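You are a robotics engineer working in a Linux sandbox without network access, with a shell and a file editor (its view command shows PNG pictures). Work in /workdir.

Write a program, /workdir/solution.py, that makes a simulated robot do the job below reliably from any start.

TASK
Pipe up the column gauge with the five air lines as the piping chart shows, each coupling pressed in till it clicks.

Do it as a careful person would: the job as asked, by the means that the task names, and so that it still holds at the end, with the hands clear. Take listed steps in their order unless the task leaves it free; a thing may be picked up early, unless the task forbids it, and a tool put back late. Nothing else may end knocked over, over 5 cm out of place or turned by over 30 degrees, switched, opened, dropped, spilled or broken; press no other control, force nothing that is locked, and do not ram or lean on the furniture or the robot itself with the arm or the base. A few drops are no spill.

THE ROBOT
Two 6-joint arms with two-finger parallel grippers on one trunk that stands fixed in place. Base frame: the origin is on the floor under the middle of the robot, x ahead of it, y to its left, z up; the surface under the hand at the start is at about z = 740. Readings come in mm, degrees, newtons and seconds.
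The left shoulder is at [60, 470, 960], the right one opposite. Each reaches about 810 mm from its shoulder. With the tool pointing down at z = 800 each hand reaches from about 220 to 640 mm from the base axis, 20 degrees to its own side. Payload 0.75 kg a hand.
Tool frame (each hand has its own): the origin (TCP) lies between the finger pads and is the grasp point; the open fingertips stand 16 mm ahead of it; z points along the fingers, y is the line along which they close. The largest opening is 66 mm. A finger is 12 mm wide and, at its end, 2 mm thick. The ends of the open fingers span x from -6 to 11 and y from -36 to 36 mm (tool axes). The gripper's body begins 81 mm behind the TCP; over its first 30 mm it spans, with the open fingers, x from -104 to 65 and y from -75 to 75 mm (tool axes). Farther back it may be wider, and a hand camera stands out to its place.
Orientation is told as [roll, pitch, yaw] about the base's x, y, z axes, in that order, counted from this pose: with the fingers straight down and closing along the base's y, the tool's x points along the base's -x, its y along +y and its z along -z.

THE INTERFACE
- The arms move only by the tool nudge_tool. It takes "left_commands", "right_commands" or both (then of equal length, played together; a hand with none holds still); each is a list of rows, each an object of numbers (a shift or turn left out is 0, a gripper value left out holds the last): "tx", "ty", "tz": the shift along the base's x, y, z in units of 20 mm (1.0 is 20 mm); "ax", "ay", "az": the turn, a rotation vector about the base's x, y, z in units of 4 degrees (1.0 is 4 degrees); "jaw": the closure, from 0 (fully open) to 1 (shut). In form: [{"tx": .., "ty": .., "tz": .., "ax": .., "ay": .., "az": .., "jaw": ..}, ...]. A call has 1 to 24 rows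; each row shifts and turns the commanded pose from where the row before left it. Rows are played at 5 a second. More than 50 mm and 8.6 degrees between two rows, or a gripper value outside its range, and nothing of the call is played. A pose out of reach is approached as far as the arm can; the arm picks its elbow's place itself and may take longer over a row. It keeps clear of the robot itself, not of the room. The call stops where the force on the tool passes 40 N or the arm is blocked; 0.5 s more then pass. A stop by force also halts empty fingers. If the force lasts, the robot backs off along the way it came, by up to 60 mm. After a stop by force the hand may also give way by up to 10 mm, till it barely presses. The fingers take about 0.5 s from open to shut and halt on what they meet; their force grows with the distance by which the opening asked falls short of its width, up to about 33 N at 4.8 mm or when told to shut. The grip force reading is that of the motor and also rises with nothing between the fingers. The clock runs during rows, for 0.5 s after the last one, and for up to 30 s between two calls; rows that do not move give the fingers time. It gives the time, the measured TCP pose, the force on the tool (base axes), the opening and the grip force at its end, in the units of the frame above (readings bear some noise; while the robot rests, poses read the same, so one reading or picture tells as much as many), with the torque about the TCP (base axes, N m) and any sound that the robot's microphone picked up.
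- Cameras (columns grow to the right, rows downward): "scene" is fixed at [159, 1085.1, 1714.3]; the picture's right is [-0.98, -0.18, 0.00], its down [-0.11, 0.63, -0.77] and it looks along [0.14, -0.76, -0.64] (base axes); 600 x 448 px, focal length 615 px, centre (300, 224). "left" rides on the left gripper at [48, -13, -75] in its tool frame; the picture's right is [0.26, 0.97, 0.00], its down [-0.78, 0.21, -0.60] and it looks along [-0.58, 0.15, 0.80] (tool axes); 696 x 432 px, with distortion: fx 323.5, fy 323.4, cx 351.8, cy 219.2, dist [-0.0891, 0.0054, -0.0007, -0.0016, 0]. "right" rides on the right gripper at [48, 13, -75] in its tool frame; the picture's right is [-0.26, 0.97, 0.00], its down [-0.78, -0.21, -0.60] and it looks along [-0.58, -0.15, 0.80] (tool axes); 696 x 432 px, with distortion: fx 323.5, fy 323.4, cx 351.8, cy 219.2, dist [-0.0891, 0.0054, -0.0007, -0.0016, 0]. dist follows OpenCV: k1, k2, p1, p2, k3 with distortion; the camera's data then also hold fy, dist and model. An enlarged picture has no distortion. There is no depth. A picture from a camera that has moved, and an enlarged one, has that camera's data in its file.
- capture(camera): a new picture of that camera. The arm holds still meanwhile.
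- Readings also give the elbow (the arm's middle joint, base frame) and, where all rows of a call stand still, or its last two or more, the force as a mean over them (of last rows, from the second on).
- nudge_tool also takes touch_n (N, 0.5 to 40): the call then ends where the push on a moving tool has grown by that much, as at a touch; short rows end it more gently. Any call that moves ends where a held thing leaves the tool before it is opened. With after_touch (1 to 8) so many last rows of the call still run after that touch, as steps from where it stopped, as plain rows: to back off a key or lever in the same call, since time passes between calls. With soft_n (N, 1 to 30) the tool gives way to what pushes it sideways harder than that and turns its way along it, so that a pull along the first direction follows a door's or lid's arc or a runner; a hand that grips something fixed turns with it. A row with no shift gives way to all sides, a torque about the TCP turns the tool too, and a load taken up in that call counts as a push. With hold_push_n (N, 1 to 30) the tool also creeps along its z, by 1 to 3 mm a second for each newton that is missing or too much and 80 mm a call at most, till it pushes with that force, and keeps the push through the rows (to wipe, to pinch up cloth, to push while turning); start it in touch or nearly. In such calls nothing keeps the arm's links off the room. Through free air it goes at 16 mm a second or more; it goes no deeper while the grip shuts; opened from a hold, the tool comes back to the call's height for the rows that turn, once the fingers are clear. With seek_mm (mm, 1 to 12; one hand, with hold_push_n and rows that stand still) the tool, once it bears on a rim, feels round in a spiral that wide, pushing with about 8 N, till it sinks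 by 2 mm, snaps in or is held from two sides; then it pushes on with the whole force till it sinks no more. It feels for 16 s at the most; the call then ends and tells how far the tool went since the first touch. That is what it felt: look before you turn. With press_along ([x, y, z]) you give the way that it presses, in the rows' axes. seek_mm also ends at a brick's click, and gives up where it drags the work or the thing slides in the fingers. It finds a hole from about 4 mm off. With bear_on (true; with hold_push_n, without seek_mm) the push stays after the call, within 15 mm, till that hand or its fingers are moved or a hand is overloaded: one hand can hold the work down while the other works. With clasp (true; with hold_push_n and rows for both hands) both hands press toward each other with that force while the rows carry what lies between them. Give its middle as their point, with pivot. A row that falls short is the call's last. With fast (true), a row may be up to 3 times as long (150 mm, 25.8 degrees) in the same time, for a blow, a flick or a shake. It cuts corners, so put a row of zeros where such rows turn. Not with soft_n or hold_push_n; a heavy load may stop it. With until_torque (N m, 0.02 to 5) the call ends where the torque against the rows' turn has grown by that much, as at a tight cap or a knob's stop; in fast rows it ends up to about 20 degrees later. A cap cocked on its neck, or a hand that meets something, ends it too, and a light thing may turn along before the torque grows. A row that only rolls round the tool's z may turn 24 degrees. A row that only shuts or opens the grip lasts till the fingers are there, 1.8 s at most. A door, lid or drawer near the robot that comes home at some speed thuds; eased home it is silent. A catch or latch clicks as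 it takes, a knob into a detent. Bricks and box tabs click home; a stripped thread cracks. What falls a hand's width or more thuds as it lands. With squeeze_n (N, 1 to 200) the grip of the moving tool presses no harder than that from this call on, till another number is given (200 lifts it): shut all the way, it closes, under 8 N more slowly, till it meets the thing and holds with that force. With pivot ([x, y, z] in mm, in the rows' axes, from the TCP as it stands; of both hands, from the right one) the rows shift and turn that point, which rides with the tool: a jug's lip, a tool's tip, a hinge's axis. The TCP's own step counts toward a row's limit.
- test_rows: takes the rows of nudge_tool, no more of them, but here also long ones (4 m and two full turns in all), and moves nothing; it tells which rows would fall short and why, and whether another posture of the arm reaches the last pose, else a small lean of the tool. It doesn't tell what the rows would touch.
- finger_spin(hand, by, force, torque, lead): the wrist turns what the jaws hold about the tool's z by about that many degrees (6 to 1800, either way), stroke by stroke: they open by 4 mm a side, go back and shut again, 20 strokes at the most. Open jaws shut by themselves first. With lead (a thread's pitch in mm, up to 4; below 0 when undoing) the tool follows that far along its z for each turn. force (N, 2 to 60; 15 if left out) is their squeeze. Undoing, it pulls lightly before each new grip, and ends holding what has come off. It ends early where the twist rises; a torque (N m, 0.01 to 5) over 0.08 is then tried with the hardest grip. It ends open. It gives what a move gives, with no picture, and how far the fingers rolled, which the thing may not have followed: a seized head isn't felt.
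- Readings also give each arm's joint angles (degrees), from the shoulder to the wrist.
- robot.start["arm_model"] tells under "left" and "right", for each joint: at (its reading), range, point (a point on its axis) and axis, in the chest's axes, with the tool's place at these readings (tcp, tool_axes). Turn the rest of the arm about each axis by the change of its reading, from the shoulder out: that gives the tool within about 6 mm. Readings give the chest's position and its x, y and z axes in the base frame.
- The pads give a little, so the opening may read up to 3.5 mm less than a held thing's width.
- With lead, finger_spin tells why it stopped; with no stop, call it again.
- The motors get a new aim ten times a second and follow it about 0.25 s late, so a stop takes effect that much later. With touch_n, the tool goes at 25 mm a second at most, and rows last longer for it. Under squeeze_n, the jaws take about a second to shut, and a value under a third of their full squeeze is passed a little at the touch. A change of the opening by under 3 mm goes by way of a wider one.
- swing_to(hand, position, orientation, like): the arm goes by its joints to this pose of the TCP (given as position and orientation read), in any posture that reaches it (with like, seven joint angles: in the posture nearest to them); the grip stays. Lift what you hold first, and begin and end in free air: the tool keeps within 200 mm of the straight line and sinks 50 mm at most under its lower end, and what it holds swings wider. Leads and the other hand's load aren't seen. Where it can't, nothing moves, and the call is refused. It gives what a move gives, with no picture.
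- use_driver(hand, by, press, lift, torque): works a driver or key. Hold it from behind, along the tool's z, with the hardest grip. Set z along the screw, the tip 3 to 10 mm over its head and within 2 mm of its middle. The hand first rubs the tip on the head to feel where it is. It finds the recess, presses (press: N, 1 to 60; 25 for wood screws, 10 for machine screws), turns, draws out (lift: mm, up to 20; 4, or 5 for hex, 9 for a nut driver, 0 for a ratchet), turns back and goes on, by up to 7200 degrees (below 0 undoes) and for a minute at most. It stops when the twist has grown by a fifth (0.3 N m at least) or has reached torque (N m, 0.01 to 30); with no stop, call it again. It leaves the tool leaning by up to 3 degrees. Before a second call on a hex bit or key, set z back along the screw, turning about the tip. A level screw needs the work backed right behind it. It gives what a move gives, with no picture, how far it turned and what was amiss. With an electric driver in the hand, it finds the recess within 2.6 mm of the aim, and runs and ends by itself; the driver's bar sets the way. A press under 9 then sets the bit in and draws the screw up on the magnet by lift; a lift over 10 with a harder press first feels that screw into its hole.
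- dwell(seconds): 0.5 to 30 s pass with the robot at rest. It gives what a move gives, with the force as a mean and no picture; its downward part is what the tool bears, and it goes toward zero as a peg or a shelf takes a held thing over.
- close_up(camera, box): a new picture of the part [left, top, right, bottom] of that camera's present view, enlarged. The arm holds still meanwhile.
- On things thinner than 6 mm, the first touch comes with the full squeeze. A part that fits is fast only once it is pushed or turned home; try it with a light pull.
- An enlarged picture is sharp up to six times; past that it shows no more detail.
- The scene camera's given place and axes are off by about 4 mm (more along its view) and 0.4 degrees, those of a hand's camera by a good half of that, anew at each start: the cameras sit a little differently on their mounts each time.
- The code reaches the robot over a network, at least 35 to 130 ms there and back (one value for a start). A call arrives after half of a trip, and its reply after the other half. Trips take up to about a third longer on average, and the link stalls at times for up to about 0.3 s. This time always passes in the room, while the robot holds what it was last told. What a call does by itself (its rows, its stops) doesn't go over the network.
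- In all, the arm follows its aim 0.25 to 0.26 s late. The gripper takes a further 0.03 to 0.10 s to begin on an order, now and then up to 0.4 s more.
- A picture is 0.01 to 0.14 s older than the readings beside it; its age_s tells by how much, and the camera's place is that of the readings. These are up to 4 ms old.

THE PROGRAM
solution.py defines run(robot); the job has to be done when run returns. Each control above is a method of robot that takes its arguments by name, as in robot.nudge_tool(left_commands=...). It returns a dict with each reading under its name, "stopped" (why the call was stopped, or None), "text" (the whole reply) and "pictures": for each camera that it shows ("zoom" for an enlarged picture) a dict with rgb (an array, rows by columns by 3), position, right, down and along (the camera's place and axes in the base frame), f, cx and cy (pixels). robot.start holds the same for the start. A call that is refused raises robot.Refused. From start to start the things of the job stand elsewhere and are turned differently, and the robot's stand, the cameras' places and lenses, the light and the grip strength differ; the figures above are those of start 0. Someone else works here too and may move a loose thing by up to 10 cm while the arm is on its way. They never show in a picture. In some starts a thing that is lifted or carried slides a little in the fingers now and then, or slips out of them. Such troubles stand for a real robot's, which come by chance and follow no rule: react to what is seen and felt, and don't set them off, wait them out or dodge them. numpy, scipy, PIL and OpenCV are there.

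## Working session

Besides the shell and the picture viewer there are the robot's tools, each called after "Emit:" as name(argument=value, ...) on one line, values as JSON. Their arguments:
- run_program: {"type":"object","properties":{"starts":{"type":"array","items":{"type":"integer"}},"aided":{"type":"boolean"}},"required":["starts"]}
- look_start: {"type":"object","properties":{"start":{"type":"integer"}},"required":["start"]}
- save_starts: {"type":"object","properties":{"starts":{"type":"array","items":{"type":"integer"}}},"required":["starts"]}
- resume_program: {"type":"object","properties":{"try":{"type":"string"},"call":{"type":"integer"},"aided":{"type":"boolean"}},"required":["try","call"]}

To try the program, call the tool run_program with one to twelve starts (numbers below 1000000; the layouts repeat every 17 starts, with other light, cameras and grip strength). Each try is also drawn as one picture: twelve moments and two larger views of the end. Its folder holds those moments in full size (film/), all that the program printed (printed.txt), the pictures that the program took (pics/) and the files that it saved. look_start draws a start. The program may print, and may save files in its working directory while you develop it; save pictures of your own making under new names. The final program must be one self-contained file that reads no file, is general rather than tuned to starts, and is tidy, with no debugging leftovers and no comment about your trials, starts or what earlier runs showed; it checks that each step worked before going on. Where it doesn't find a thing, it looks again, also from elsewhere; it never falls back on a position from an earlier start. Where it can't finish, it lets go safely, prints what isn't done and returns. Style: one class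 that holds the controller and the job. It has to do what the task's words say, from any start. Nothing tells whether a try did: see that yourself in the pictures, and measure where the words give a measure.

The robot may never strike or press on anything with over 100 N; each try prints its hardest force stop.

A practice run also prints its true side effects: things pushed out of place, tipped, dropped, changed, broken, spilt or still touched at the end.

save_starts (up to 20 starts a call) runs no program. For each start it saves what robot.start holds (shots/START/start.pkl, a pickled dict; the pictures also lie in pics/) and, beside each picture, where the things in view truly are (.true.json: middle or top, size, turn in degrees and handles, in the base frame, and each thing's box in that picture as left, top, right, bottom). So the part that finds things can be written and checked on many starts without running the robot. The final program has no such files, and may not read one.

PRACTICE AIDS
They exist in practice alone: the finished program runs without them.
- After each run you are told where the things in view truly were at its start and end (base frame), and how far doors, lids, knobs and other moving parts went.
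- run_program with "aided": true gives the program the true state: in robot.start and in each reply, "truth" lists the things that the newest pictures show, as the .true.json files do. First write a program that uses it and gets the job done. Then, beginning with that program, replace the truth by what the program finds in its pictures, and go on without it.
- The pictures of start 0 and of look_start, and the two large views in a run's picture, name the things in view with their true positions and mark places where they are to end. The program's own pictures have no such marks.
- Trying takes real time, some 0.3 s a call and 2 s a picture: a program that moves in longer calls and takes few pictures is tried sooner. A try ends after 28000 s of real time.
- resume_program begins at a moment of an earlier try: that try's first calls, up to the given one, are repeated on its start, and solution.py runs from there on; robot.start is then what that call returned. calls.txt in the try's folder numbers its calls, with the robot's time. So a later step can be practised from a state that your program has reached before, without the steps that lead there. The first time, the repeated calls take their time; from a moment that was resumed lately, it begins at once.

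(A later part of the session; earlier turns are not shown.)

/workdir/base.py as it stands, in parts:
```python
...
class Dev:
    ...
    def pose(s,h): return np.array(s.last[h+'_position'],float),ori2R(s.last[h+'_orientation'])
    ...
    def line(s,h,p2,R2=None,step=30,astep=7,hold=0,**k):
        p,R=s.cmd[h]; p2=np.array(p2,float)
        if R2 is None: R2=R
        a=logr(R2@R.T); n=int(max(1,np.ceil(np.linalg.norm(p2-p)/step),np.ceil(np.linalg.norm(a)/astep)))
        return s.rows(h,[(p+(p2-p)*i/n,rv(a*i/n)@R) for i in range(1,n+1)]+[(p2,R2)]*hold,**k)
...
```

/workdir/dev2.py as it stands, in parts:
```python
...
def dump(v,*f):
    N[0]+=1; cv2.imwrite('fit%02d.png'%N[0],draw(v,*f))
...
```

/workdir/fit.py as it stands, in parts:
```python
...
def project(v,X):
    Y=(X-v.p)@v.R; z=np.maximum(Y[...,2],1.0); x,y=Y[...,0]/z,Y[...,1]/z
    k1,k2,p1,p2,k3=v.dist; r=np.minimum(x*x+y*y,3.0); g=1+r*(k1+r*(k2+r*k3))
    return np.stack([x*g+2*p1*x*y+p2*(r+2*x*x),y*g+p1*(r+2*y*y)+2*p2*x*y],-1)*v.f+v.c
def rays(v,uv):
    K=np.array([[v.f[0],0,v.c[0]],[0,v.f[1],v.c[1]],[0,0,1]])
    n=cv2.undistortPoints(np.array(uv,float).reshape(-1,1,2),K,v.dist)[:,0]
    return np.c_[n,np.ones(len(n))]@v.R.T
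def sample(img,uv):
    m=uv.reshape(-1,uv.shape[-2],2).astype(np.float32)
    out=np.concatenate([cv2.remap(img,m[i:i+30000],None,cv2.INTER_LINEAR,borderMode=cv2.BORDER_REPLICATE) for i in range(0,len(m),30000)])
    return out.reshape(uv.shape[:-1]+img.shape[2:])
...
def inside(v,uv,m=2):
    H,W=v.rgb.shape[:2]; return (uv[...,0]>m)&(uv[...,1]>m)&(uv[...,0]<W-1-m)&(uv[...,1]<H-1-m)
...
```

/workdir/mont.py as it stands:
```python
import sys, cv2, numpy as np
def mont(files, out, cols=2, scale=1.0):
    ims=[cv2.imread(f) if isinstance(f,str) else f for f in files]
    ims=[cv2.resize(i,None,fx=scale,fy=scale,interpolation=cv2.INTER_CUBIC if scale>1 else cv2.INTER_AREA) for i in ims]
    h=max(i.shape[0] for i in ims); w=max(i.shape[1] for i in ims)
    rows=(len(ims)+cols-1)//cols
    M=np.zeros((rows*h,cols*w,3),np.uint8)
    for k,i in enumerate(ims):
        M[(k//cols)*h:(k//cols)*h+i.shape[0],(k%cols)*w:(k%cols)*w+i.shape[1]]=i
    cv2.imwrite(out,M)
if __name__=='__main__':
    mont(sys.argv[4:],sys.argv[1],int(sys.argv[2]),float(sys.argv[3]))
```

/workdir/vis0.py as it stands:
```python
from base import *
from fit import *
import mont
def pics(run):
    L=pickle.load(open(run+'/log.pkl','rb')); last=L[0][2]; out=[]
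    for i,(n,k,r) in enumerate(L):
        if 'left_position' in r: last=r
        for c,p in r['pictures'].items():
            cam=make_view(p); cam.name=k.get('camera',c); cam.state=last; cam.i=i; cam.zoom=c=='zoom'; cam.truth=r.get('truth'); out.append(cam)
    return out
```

```bash
cd /workdir && cat > t.py <<'EOF'
from vis0 import *
import glob
ims=[]
for r in sorted(glob.glob('runs/01[12]_*'),key=lambda s:int(s.split('start')[1])):
    P=[p for p in pics(r) if p.i>0 and not p.zoom]
    xs=np.arange(720,200,-2.); ys=np.arange(600,-600,-2.); X,Y=np.meshgrid(xs,ys,indexing='ij')
    G=np.dstack([X,Y,0*X+755])
    a=[sample(p.rgb,project(p,G))*inside(p,project(p,G))[...,None] for p in P]
    im=np.where((Y>0)[...,None],np.where((X>520)[...,None],a[2],a[0]),np.where((X>520)[...,None],a[3],a[1])).astype(np.uint8)[...,::-1].copy()
    cv2.putText(im,r.split('start')[1],(5,20),0,.7,(0,0,255),2); ims.append(im)
mont.mont(ims,'v/a.png',3,1.0)
EOF
python3 t.py; python3 mont.py v/b.png 3 0.7 $(ls runs/011_start24/pics/*.png | tail -12)
```

```text
(no output)
```

View /workdir/v/a.png

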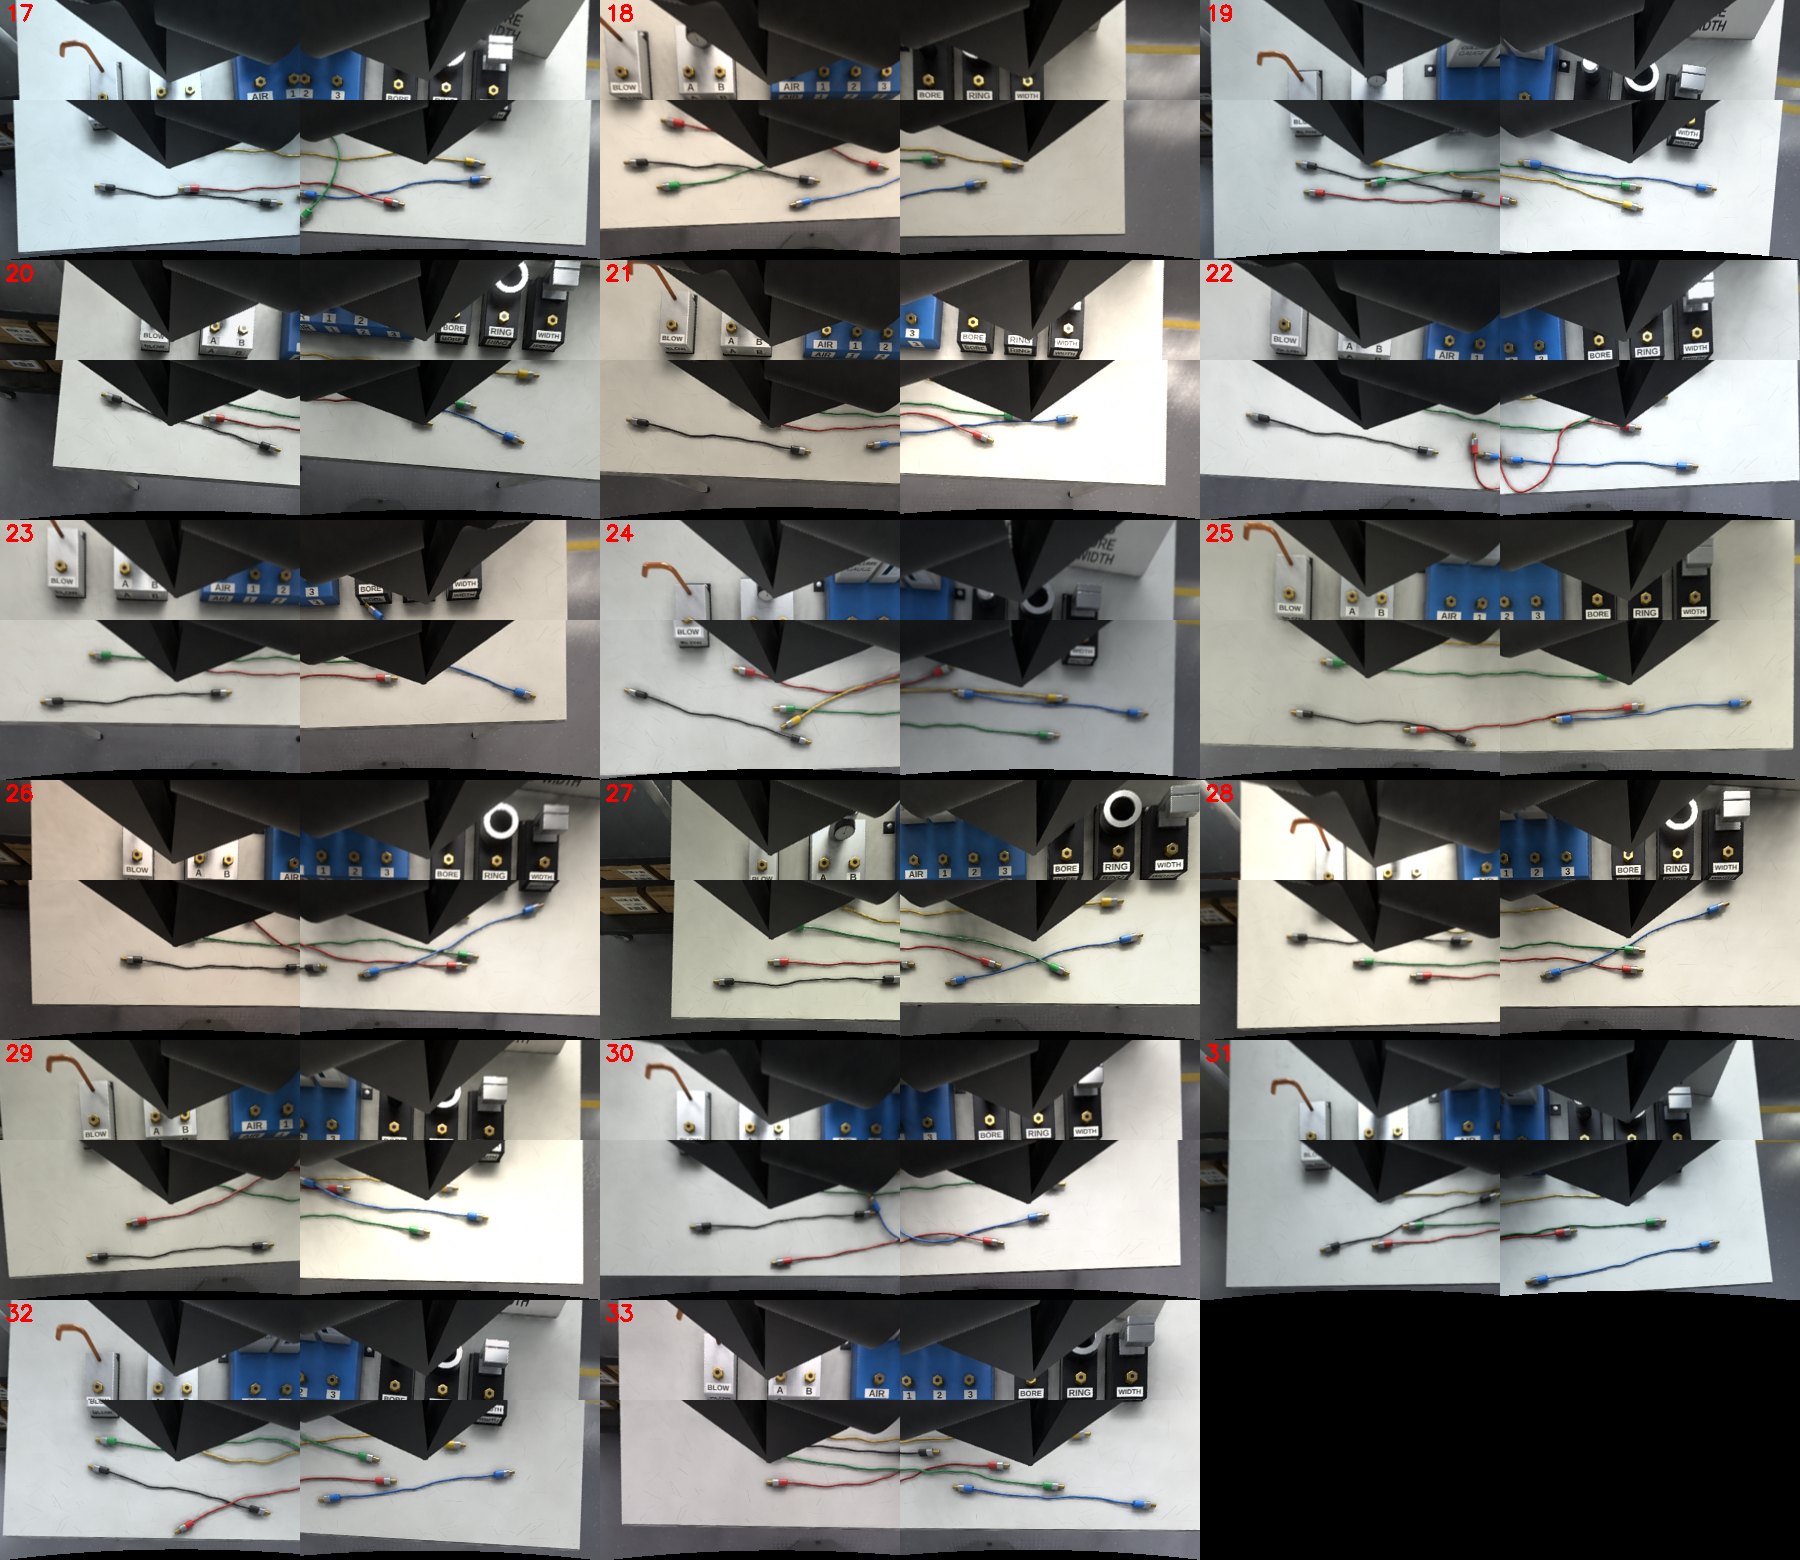

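View /workdir/v/b.png

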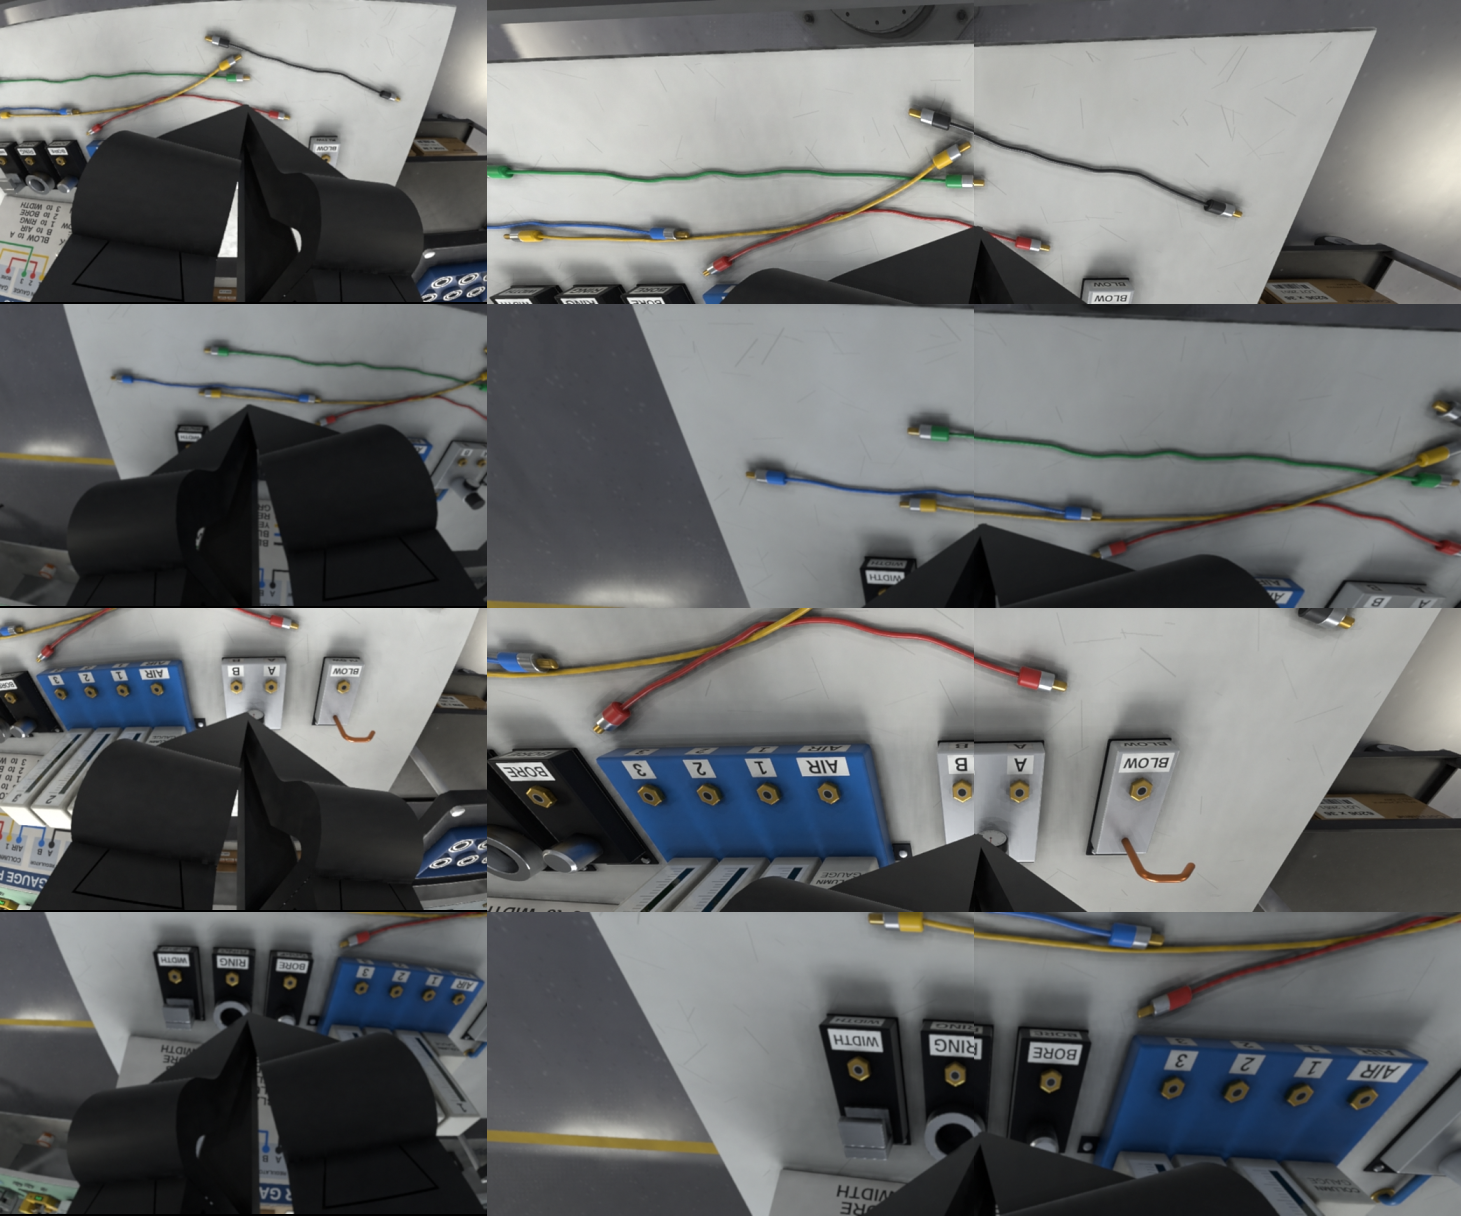

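```bash
cd /workdir && cat > det.py <<'EOF'
import numpy as np, cv2
from types import SimpleNamespace
from fit import *
TABLE_Z=740.
HUES={'red':(0,22),'yellow':(45,17),'green':(138,35),'blue':(216,22)}
def ramp(x,a,b): return np.clip((x-a)/(b-a),0,1)
def ground(v,uv,z):
    d=rays(v,uv); return v.p+d*((z-v.p[2])/np.minimum(d[:,2],-1e-3))[:,None]
def top_view(v,z,reach=650):
    H,W=v.rgb.shape[:2]
    rim=ground(v,[(u,w) for u in (0,W/2,W) for w in (0,H)],z)[:,:2]
    lo=np.maximum(rim.min(0),np.maximum(v.p[:2]-reach,[150,-750])); hi=np.minimum(rim.max(0),np.minimum(v.p[:2]+reach,[750,750]))
    Y,X=np.meshgrid(np.arange(lo[1],hi[1]),np.arange(lo[0],hi[0]))
    G=np.dstack([X,Y,np.full(X.shape,z)]); uv=project(v,G)
    px=v.f[0]/max((G[G.shape[0]//2,G.shape[1]//2]-v.p)@v.R[:,2],v.p[2]-z)
    src=cv2.GaussianBlur(v.rgb,(0,0),0.35*px) if px>1.5 else v.rgb
    rgb=sample(src,uv).astype(np.float32); seen=inside(v,uv,0)&((G-v.p)@v.R[:,2]>20)
    return SimpleNamespace(lo=lo,rgb=rgb*seen[...,None],seen=seen,z=z,view=v)
def tints(rgb,seen):
    pix=rgb[seen][::7]; lum=pix.mean(1); pale=pix[(np.ptp(pix,axis=1)<0.3*lum+5)]
    lum=pale.mean(1); white=np.median(pale[lum>0.7*np.percentile(lum,95)],0)
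    hsv=cv2.cvtColor((rgb/white).astype(np.float32),cv2.COLOR_RGB2HSV); h,s,val=hsv.transpose(2,0,1)
    s=s*val/(val+0.04)
    out={c:ramp(np.abs((h-m+180)%360-180),w+8,w-4)*ramp(s,0.18,0.38) for c,(m,w) in HUES.items()}
    out['brass']=ramp(np.abs(h-43),27,17)*ramp(s,0.12,0.32)
    out['grey']=ramp(s,0.4,0.2); out['black']=out['grey']*ramp(val,0.55,0.35)
    out['table']=ramp(s,0.25,0.15)*ramp(val,0.4,0.55); out['val']=val
    return {k:(a*seen).astype(np.float32) for k,a in out.items()}
def patch(along,across): return np.array([(a,b) for a in along for b in across],float)
PARTS=dict(collar=patch((-19,-15,-11,-7),(-4.5,-1.5,1.5,4.5)),sleeve=patch((-1,2.5,6),(-4.5,-1.5,1.5,4.5)),nose=patch((11.5,14,16.5,19),(-1.5,0,1.5)),
           beside_nose=patch((13,16,19),(-7.5,7.5)),beside=patch((-18,-14,-10,-6),(-11.5,11.5)),hose=patch((-25,-28,-31),(0,)),behind=patch((-26,-29),(-7,7)))
def coupling_score(top,T,colour,poses):
    c,s=np.cos(np.radians(poses[:,2:])),np.sin(np.radians(poses[:,2:]))
    def mean(name,part):
        a,b=PARTS[part].T
        return sample(T[name],np.stack([poses[:,1:2]+a*s+b*c-top.lo[1],poses[:,:1]+a*c-b*s-top.lo[0]],-1)).mean(1)
    sleeve=mean('grey','sleeve')*(1-0.6*mean('black','sleeve') if colour=='black' else 1)
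    terms=[mean(colour,'collar'),sleeve,0.1+0.9*mean('brass','nose'),1-0.6*mean('brass','beside_nose'),1-0.8*mean(colour,'beside'),0.7+0.3*mean(colour,'hose'),1-0.6*mean(colour,'behind')]
    return np.prod(terms,0),np.array(terms).T
def find_couplings(v,colours=('black','blue','yellow','red','green')):
    top=top_view(v,TABLE_Z+7); T=tints(top.rgb,top.seen); out=[]
    for colour in colours:
        blob=cv2.GaussianBlur(T[colour],(0,0),3.5); blob=blob-cv2.GaussianBlur(T[colour],(0,0),10)*0.8
        peaks=np.argwhere((blob>0.3)&(blob>=cv2.dilate(blob,np.ones((9,9)))))
        for xy in peaks[np.argsort(-blob[tuple(peaks.T)])][:60]+top.lo:
            g=np.array([(a,b,t) for a in (-3,0,3) for b in (-3,0,3) for t in range(0,360,10)],float)
            for step in (1.5,0.7,0):
                t=np.radians(g[:,2]); poses=g+np.c_[xy[0]+12.5*np.cos(t),xy[1]+12.5*np.sin(t),0*t]
                sc,terms=coupling_score(top,T,colour,poses); i=sc.argmax()
                if sc[i]<0.1 or not step: break
                g=g[i]+np.array([(a,b,3*t) for a in range(-2,3) for b in range(-2,3) for t in range(-2,3)])*step
            if sc[i]>0.1:
                near=sc>0.95*sc[i]; pose=poses[near].mean(0)
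                out.append(SimpleNamespace(colour=colour,xy=pose[:2],yaw=pose[2],score=sc[i],terms=terms[i]))
    out.sort(key=lambda c:-c.score); keep=[]
    for c in out:
        if all(np.linalg.norm(c.xy-k.xy)>11 for k in keep): keep.append(c)
    return keep,top,T
EOF
cat > t.py <<'EOF'
from vis0 import *
from det import *
import glob,json,time
np.set_printoptions(precision=2)
n=0;good=[];bad=[];ims=[];miss=[]
def crop(top,xy,txt,yaw=None):
    c=(xy-top.lo)[::-1]; im=cv2.getRectSubPix(top.rgb,(70,70),tuple(map(float,c))).astype(np.uint8)[...,::-1]; im=cv2.resize(im,None,fx=2,fy=2).copy()
    if yaw is not None: cv2.line(im,(70,70),(int(70+50*np.sin(np.radians(yaw))),int(70+50*np.cos(np.radians(yaw)))),(255,0,255),1)
    cv2.putText(im,txt,(2,12),0,.42,(0,0,255),1); return im
t0=time.time(); al=[]
for r in sorted(glob.glob('runs/01[12]_*'),key=lambda s:int(s.split('start')[1])):
    for p in pics(r):
        if not p.zoom: continue
        cs,top,T=find_couplings(p); n+=1
        for c in cs: al.append((c.score,crop(top,c.xy,'%s %.2f %s'%(c.colour[:3],c.score,r[-2:]),c.yaw),c.terms))
al.sort(key=lambda a:a[0]); print(n,(time.time()-t0)/n,len(al),np.histogram([a[0] for a in al],np.arange(.1,1.01,.1))[0])
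pickle.dump(al,open('v/al.pkl','wb'))
mont.mont([a[1] for a in al if a[0]>0.14][:120],'v/a.png',12,1.0)
EOF
python3 t.py
```

```text
136 0.1812719737782198 2051 [574 817 297  66  48  50  32  33 134]
```

View /workdir/v/a.png

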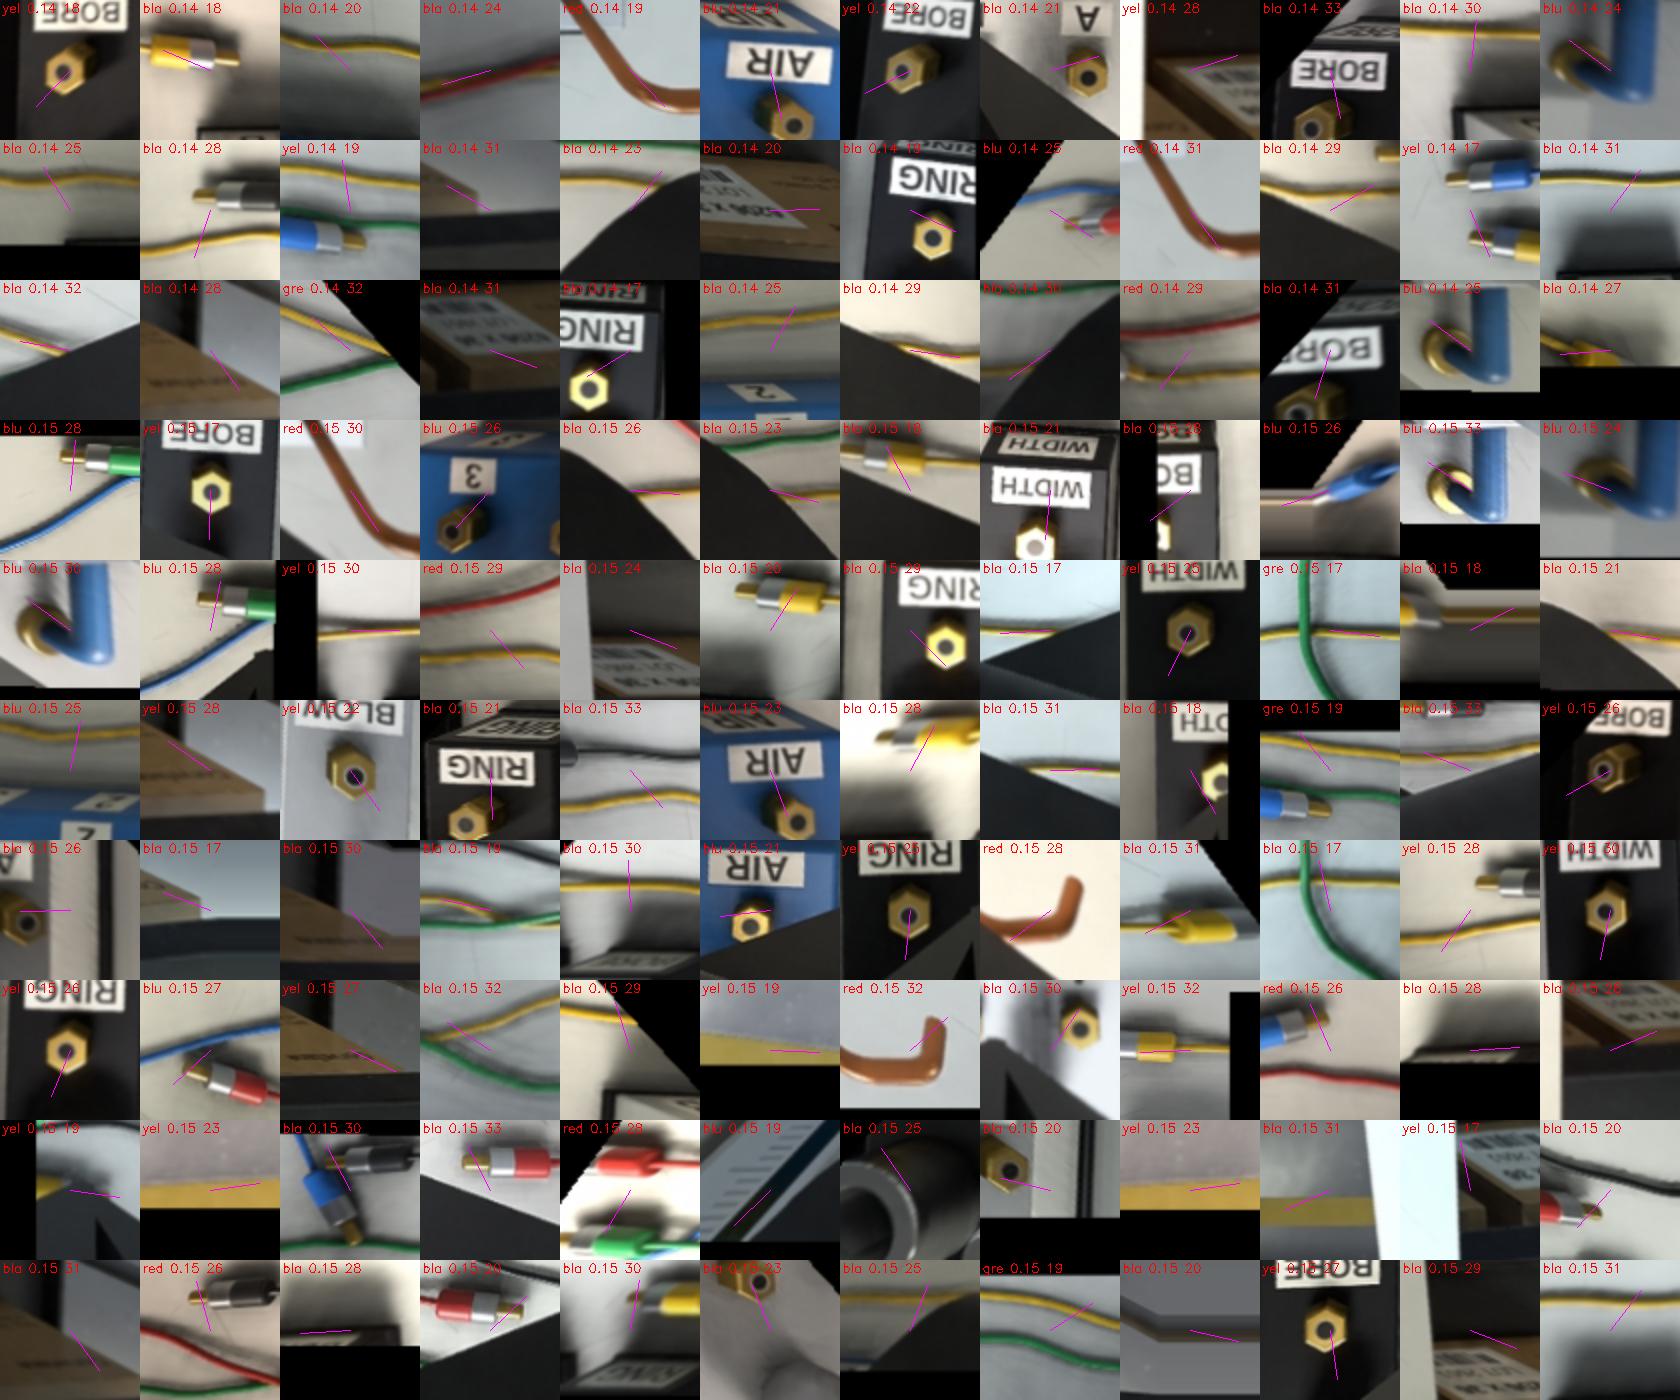

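```bash
cd /workdir && python3 -c "
import pickle,mont
al=pickle.load(open('v/al.pkl','rb'))
s=[a for a in al if 0.42<a[0]<0.85]; print(len(s))
mont.mont([a[1] for a in s][-180:],'v/a.png',15,0.85)
"
```

```text
199
```

View /workdir/v/a.png

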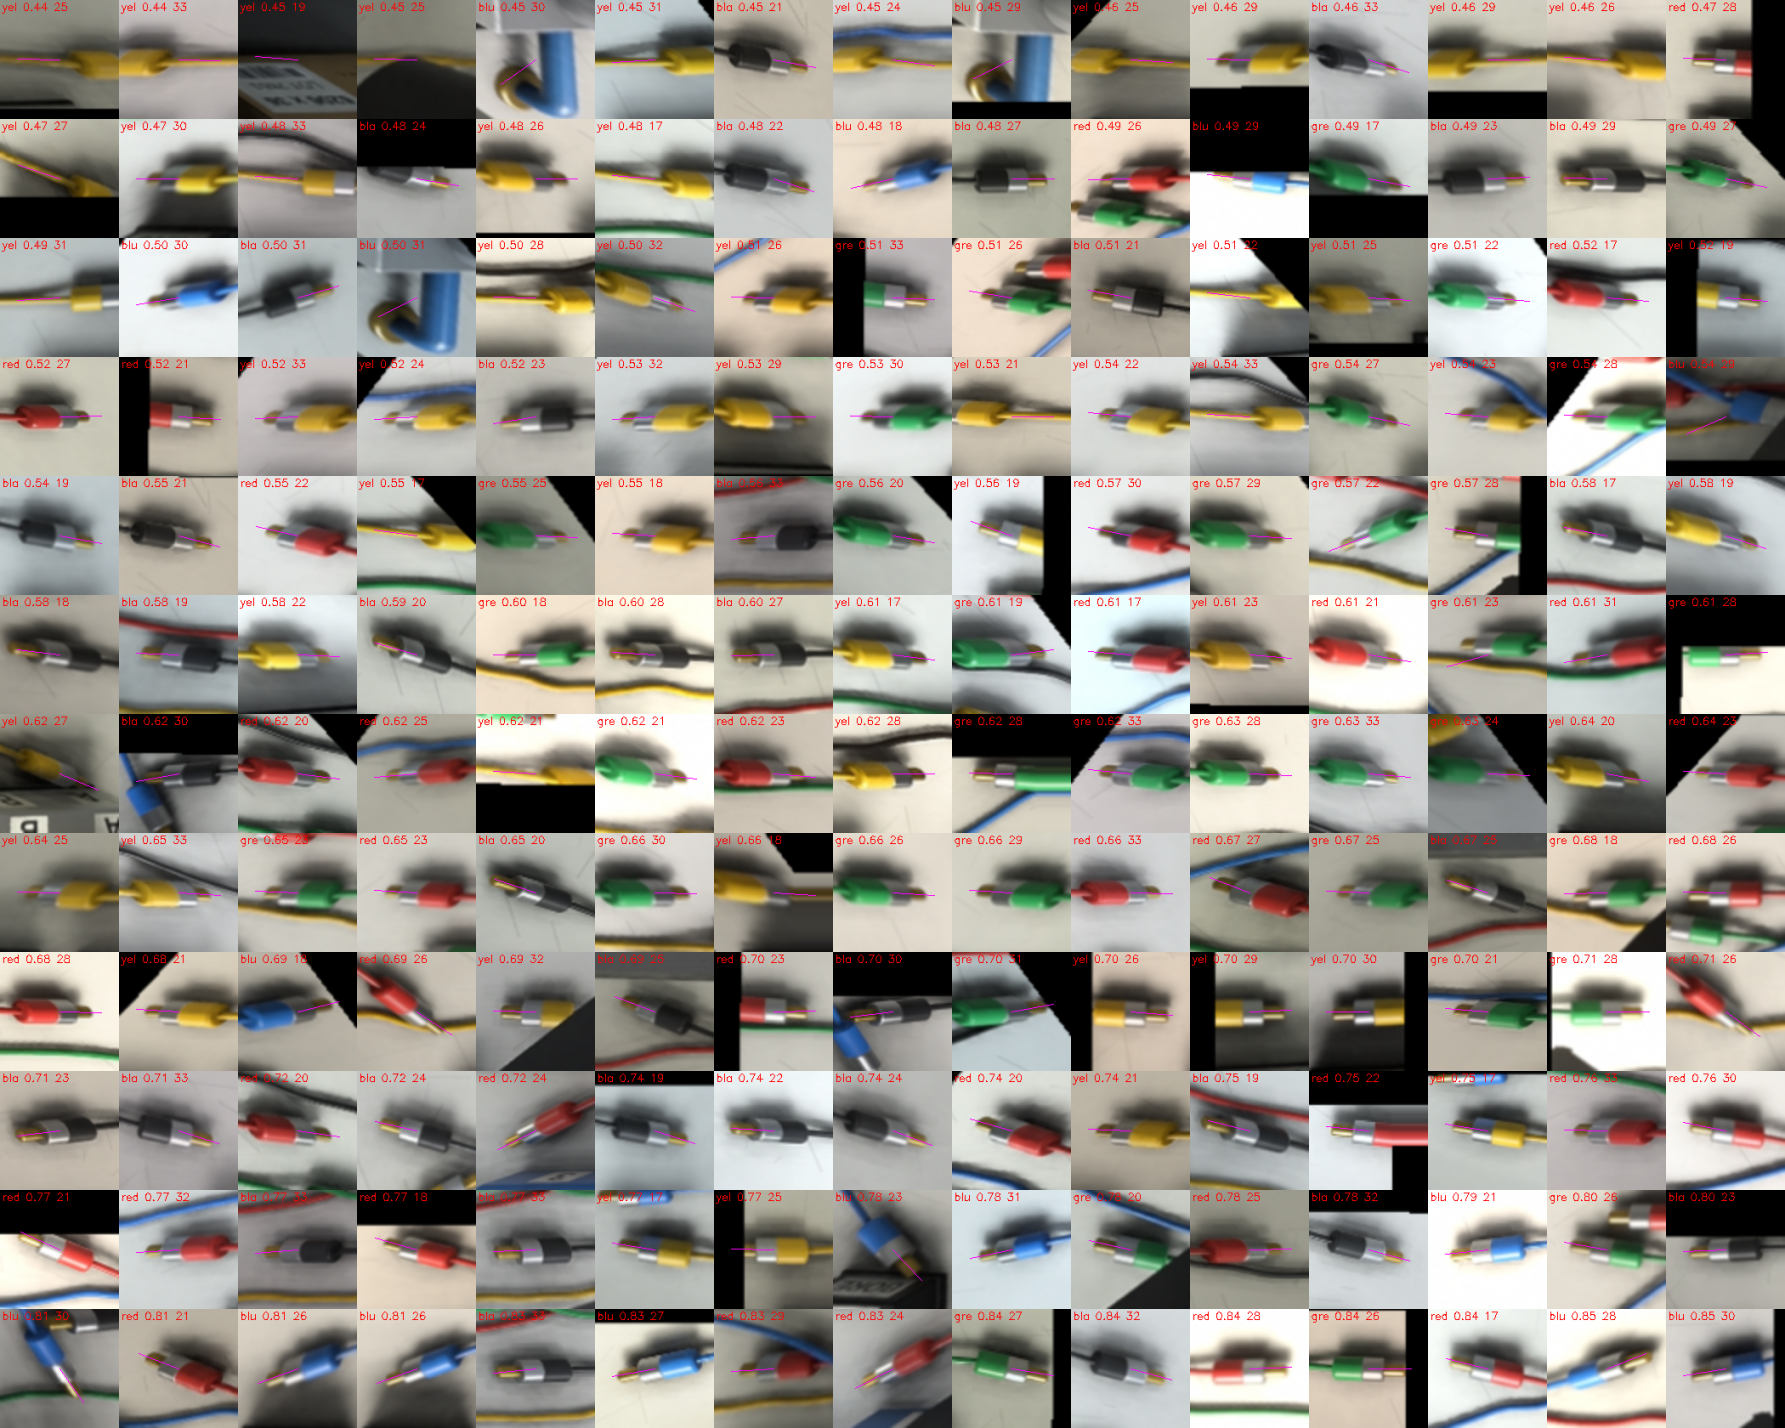

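```bash
cd /workdir && python3 - <<'EOF'
s=open('det.py').read()
a=s.index('PARTS='); b=s.index('def find_couplings')
s=s[:a]+'''PARTS=dict(collar=(7,patch((-19,-15,-11,-7),(-4.5,-1.5,1.5,4.5))),sleeve=(6,patch((-0.5,2.5,5.5),(-4,-2,0,2,4))),nose=(3,patch((13,15,17,19),(-1.5,0,1.5))),
           beside_nose=(0,patch((13,16,19),(-7.5,7.5))),beside=(0,patch((-18,-14,-10,-6),(-11.5,11.5))),hose=(0,patch((-25,-28,-31),(0,))),behind=(0,patch((-28,-31),(-7,7))),
           beyond=(0,patch((27,30),(-2,0,2))))
def coupling_score(top,T,colour,poses):
    c,s=np.cos(np.radians(poses[:,2:])),np.sin(np.radians(poses[:,2:]))
    eye=(top.view.p[:2]-poses[0,:2])/(top.view.p[2]-top.z); slant=eye[0]*c+eye[1]*s
    def at(name,part):
        r,pts=PARTS[part]; a=pts[:,0]-r*slant; b=pts[:,1]+0*a
        return sample(T[name],np.stack([poses[:,1:2]+a*s+b*c-top.lo[1],poses[:,:1]+a*c-b*s-top.lo[0]],-1))
    mean=lambda name,part: at(name,part).mean(1)
    sleeve=at('grey','sleeve').reshape(-1,3,5).mean(1); sleeve=(sleeve.min(1)+sleeve.mean(1))/2
    if colour=='black': sleeve*=ramp(mean('val','sleeve')/(mean('val','collar')+0.02),1.1,1.7)
    terms=[mean(colour,'collar')**1.5,sleeve,0.15+0.85*mean('brass','nose'),1-0.7*mean('brass','beside_nose'),1-0.5*mean('brass','beyond'),1-(0.6 if colour=='black' else 0.9)*mean(colour,'beside'),0.5+0.5*mean(colour,'hose'),1-0.7*mean(colour,'behind')]
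    return np.prod(terms,0),np.array(terms).T
'''+s[b:]
s=s.replace("return SimpleNamespace(lo=lo,rgb","seen[[0,-1]]=seen[:,[0,-1]]=False\n    return SimpleNamespace(lo=lo,rgb")
s=s.replace("out['black']=out['grey']*ramp(val,0.55,0.35)","out['black']=out['grey']*ramp(val,0.5,0.32)")
s+='''
def find_nuts(v):
    top=top_view(v,TABLE_Z+42); T=tints(top.rgb,top.seen); r=np.hypot(*np.mgrid[-21:22,-21:22])
    def mean(a,r0,r1): k=((r>=r0)&(r<=r1)).astype(np.float32); return cv2.filter2D(a,-1,k/k.sum())
    B=T['brass']; S=mean(B,5.5,8.2)**2*(1-mean(B,0,3))*np.clip(1-2*mean(B,17,21),0,1)
    S=cv2.GaussianBlur(S,(0,0),1); out=[]
    for i,j in np.argwhere((S>0.15)&(S>=cv2.dilate(S,np.ones((25,25))))):
        w=np.maximum(S[max(i-3,0):i+4,max(j-3,0):j+4]-0.6*S[i,j],0)
        if w.shape!=(7,7): continue
        d=np.array([w.sum(1)@np.arange(-3,4),w.sum(0)@np.arange(-3,4)])/w.sum()
        out.append(SimpleNamespace(p=np.r_[top.lo+[i,j]+d,top.z],score=S[i,j],blue=mean(T['blue'],17,21)[i,j]))
    return out,top
'''
open('det.py','w').write(s)
s=open('t.py').read()
s=s.replace("for c in cs: al","for c in [c for c in cs if np.linalg.norm(c.xy-p.p[:2])<0.9*(p.p[2]-747)]: al").replace("mont.mont([a[1] for a in al if a[0]>0.14][:120],'v/a.png',12,1.0)","mont.mont([a[1] for a in al if a[0]>0.22][:120],'v/a.png',15,.85)")
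open('t.py','w').write(s)
EOF
python3 t.py
cat > t2.py <<'EOF'
from vis0 import *
from det import *
import glob
exec(open('t.py').read().split('n=0;')[1].split('\n',1)[1].split('t0=')[0])
al=[]
for r in sorted(glob.glob('runs/01[12]_*'),key=lambda s:int(s.split('start')[1])):
    for p in pics(r):
        if not p.zoom or p.i<8: continue
        cs,top=find_nuts(p)
        for c in cs: al.append((c.score,crop(top,c.p[:2],'%.2f %s'%(c.score,r[-2:]),0)))
al.sort(key=lambda a:a[0]); print(len(al),np.histogram([a[0] for a in al],np.arange(.1,1.01,.1))[0])
mont.mont([a[1] for a in al][:100],'v/b.png',20,.6)
EOF
python3 t2.py
```

```text
136 0.2033617601675146 491 [171  55  32  16  17  28  20  22 130]
282 [16  7  8 13 23 51 89 70  5]
```

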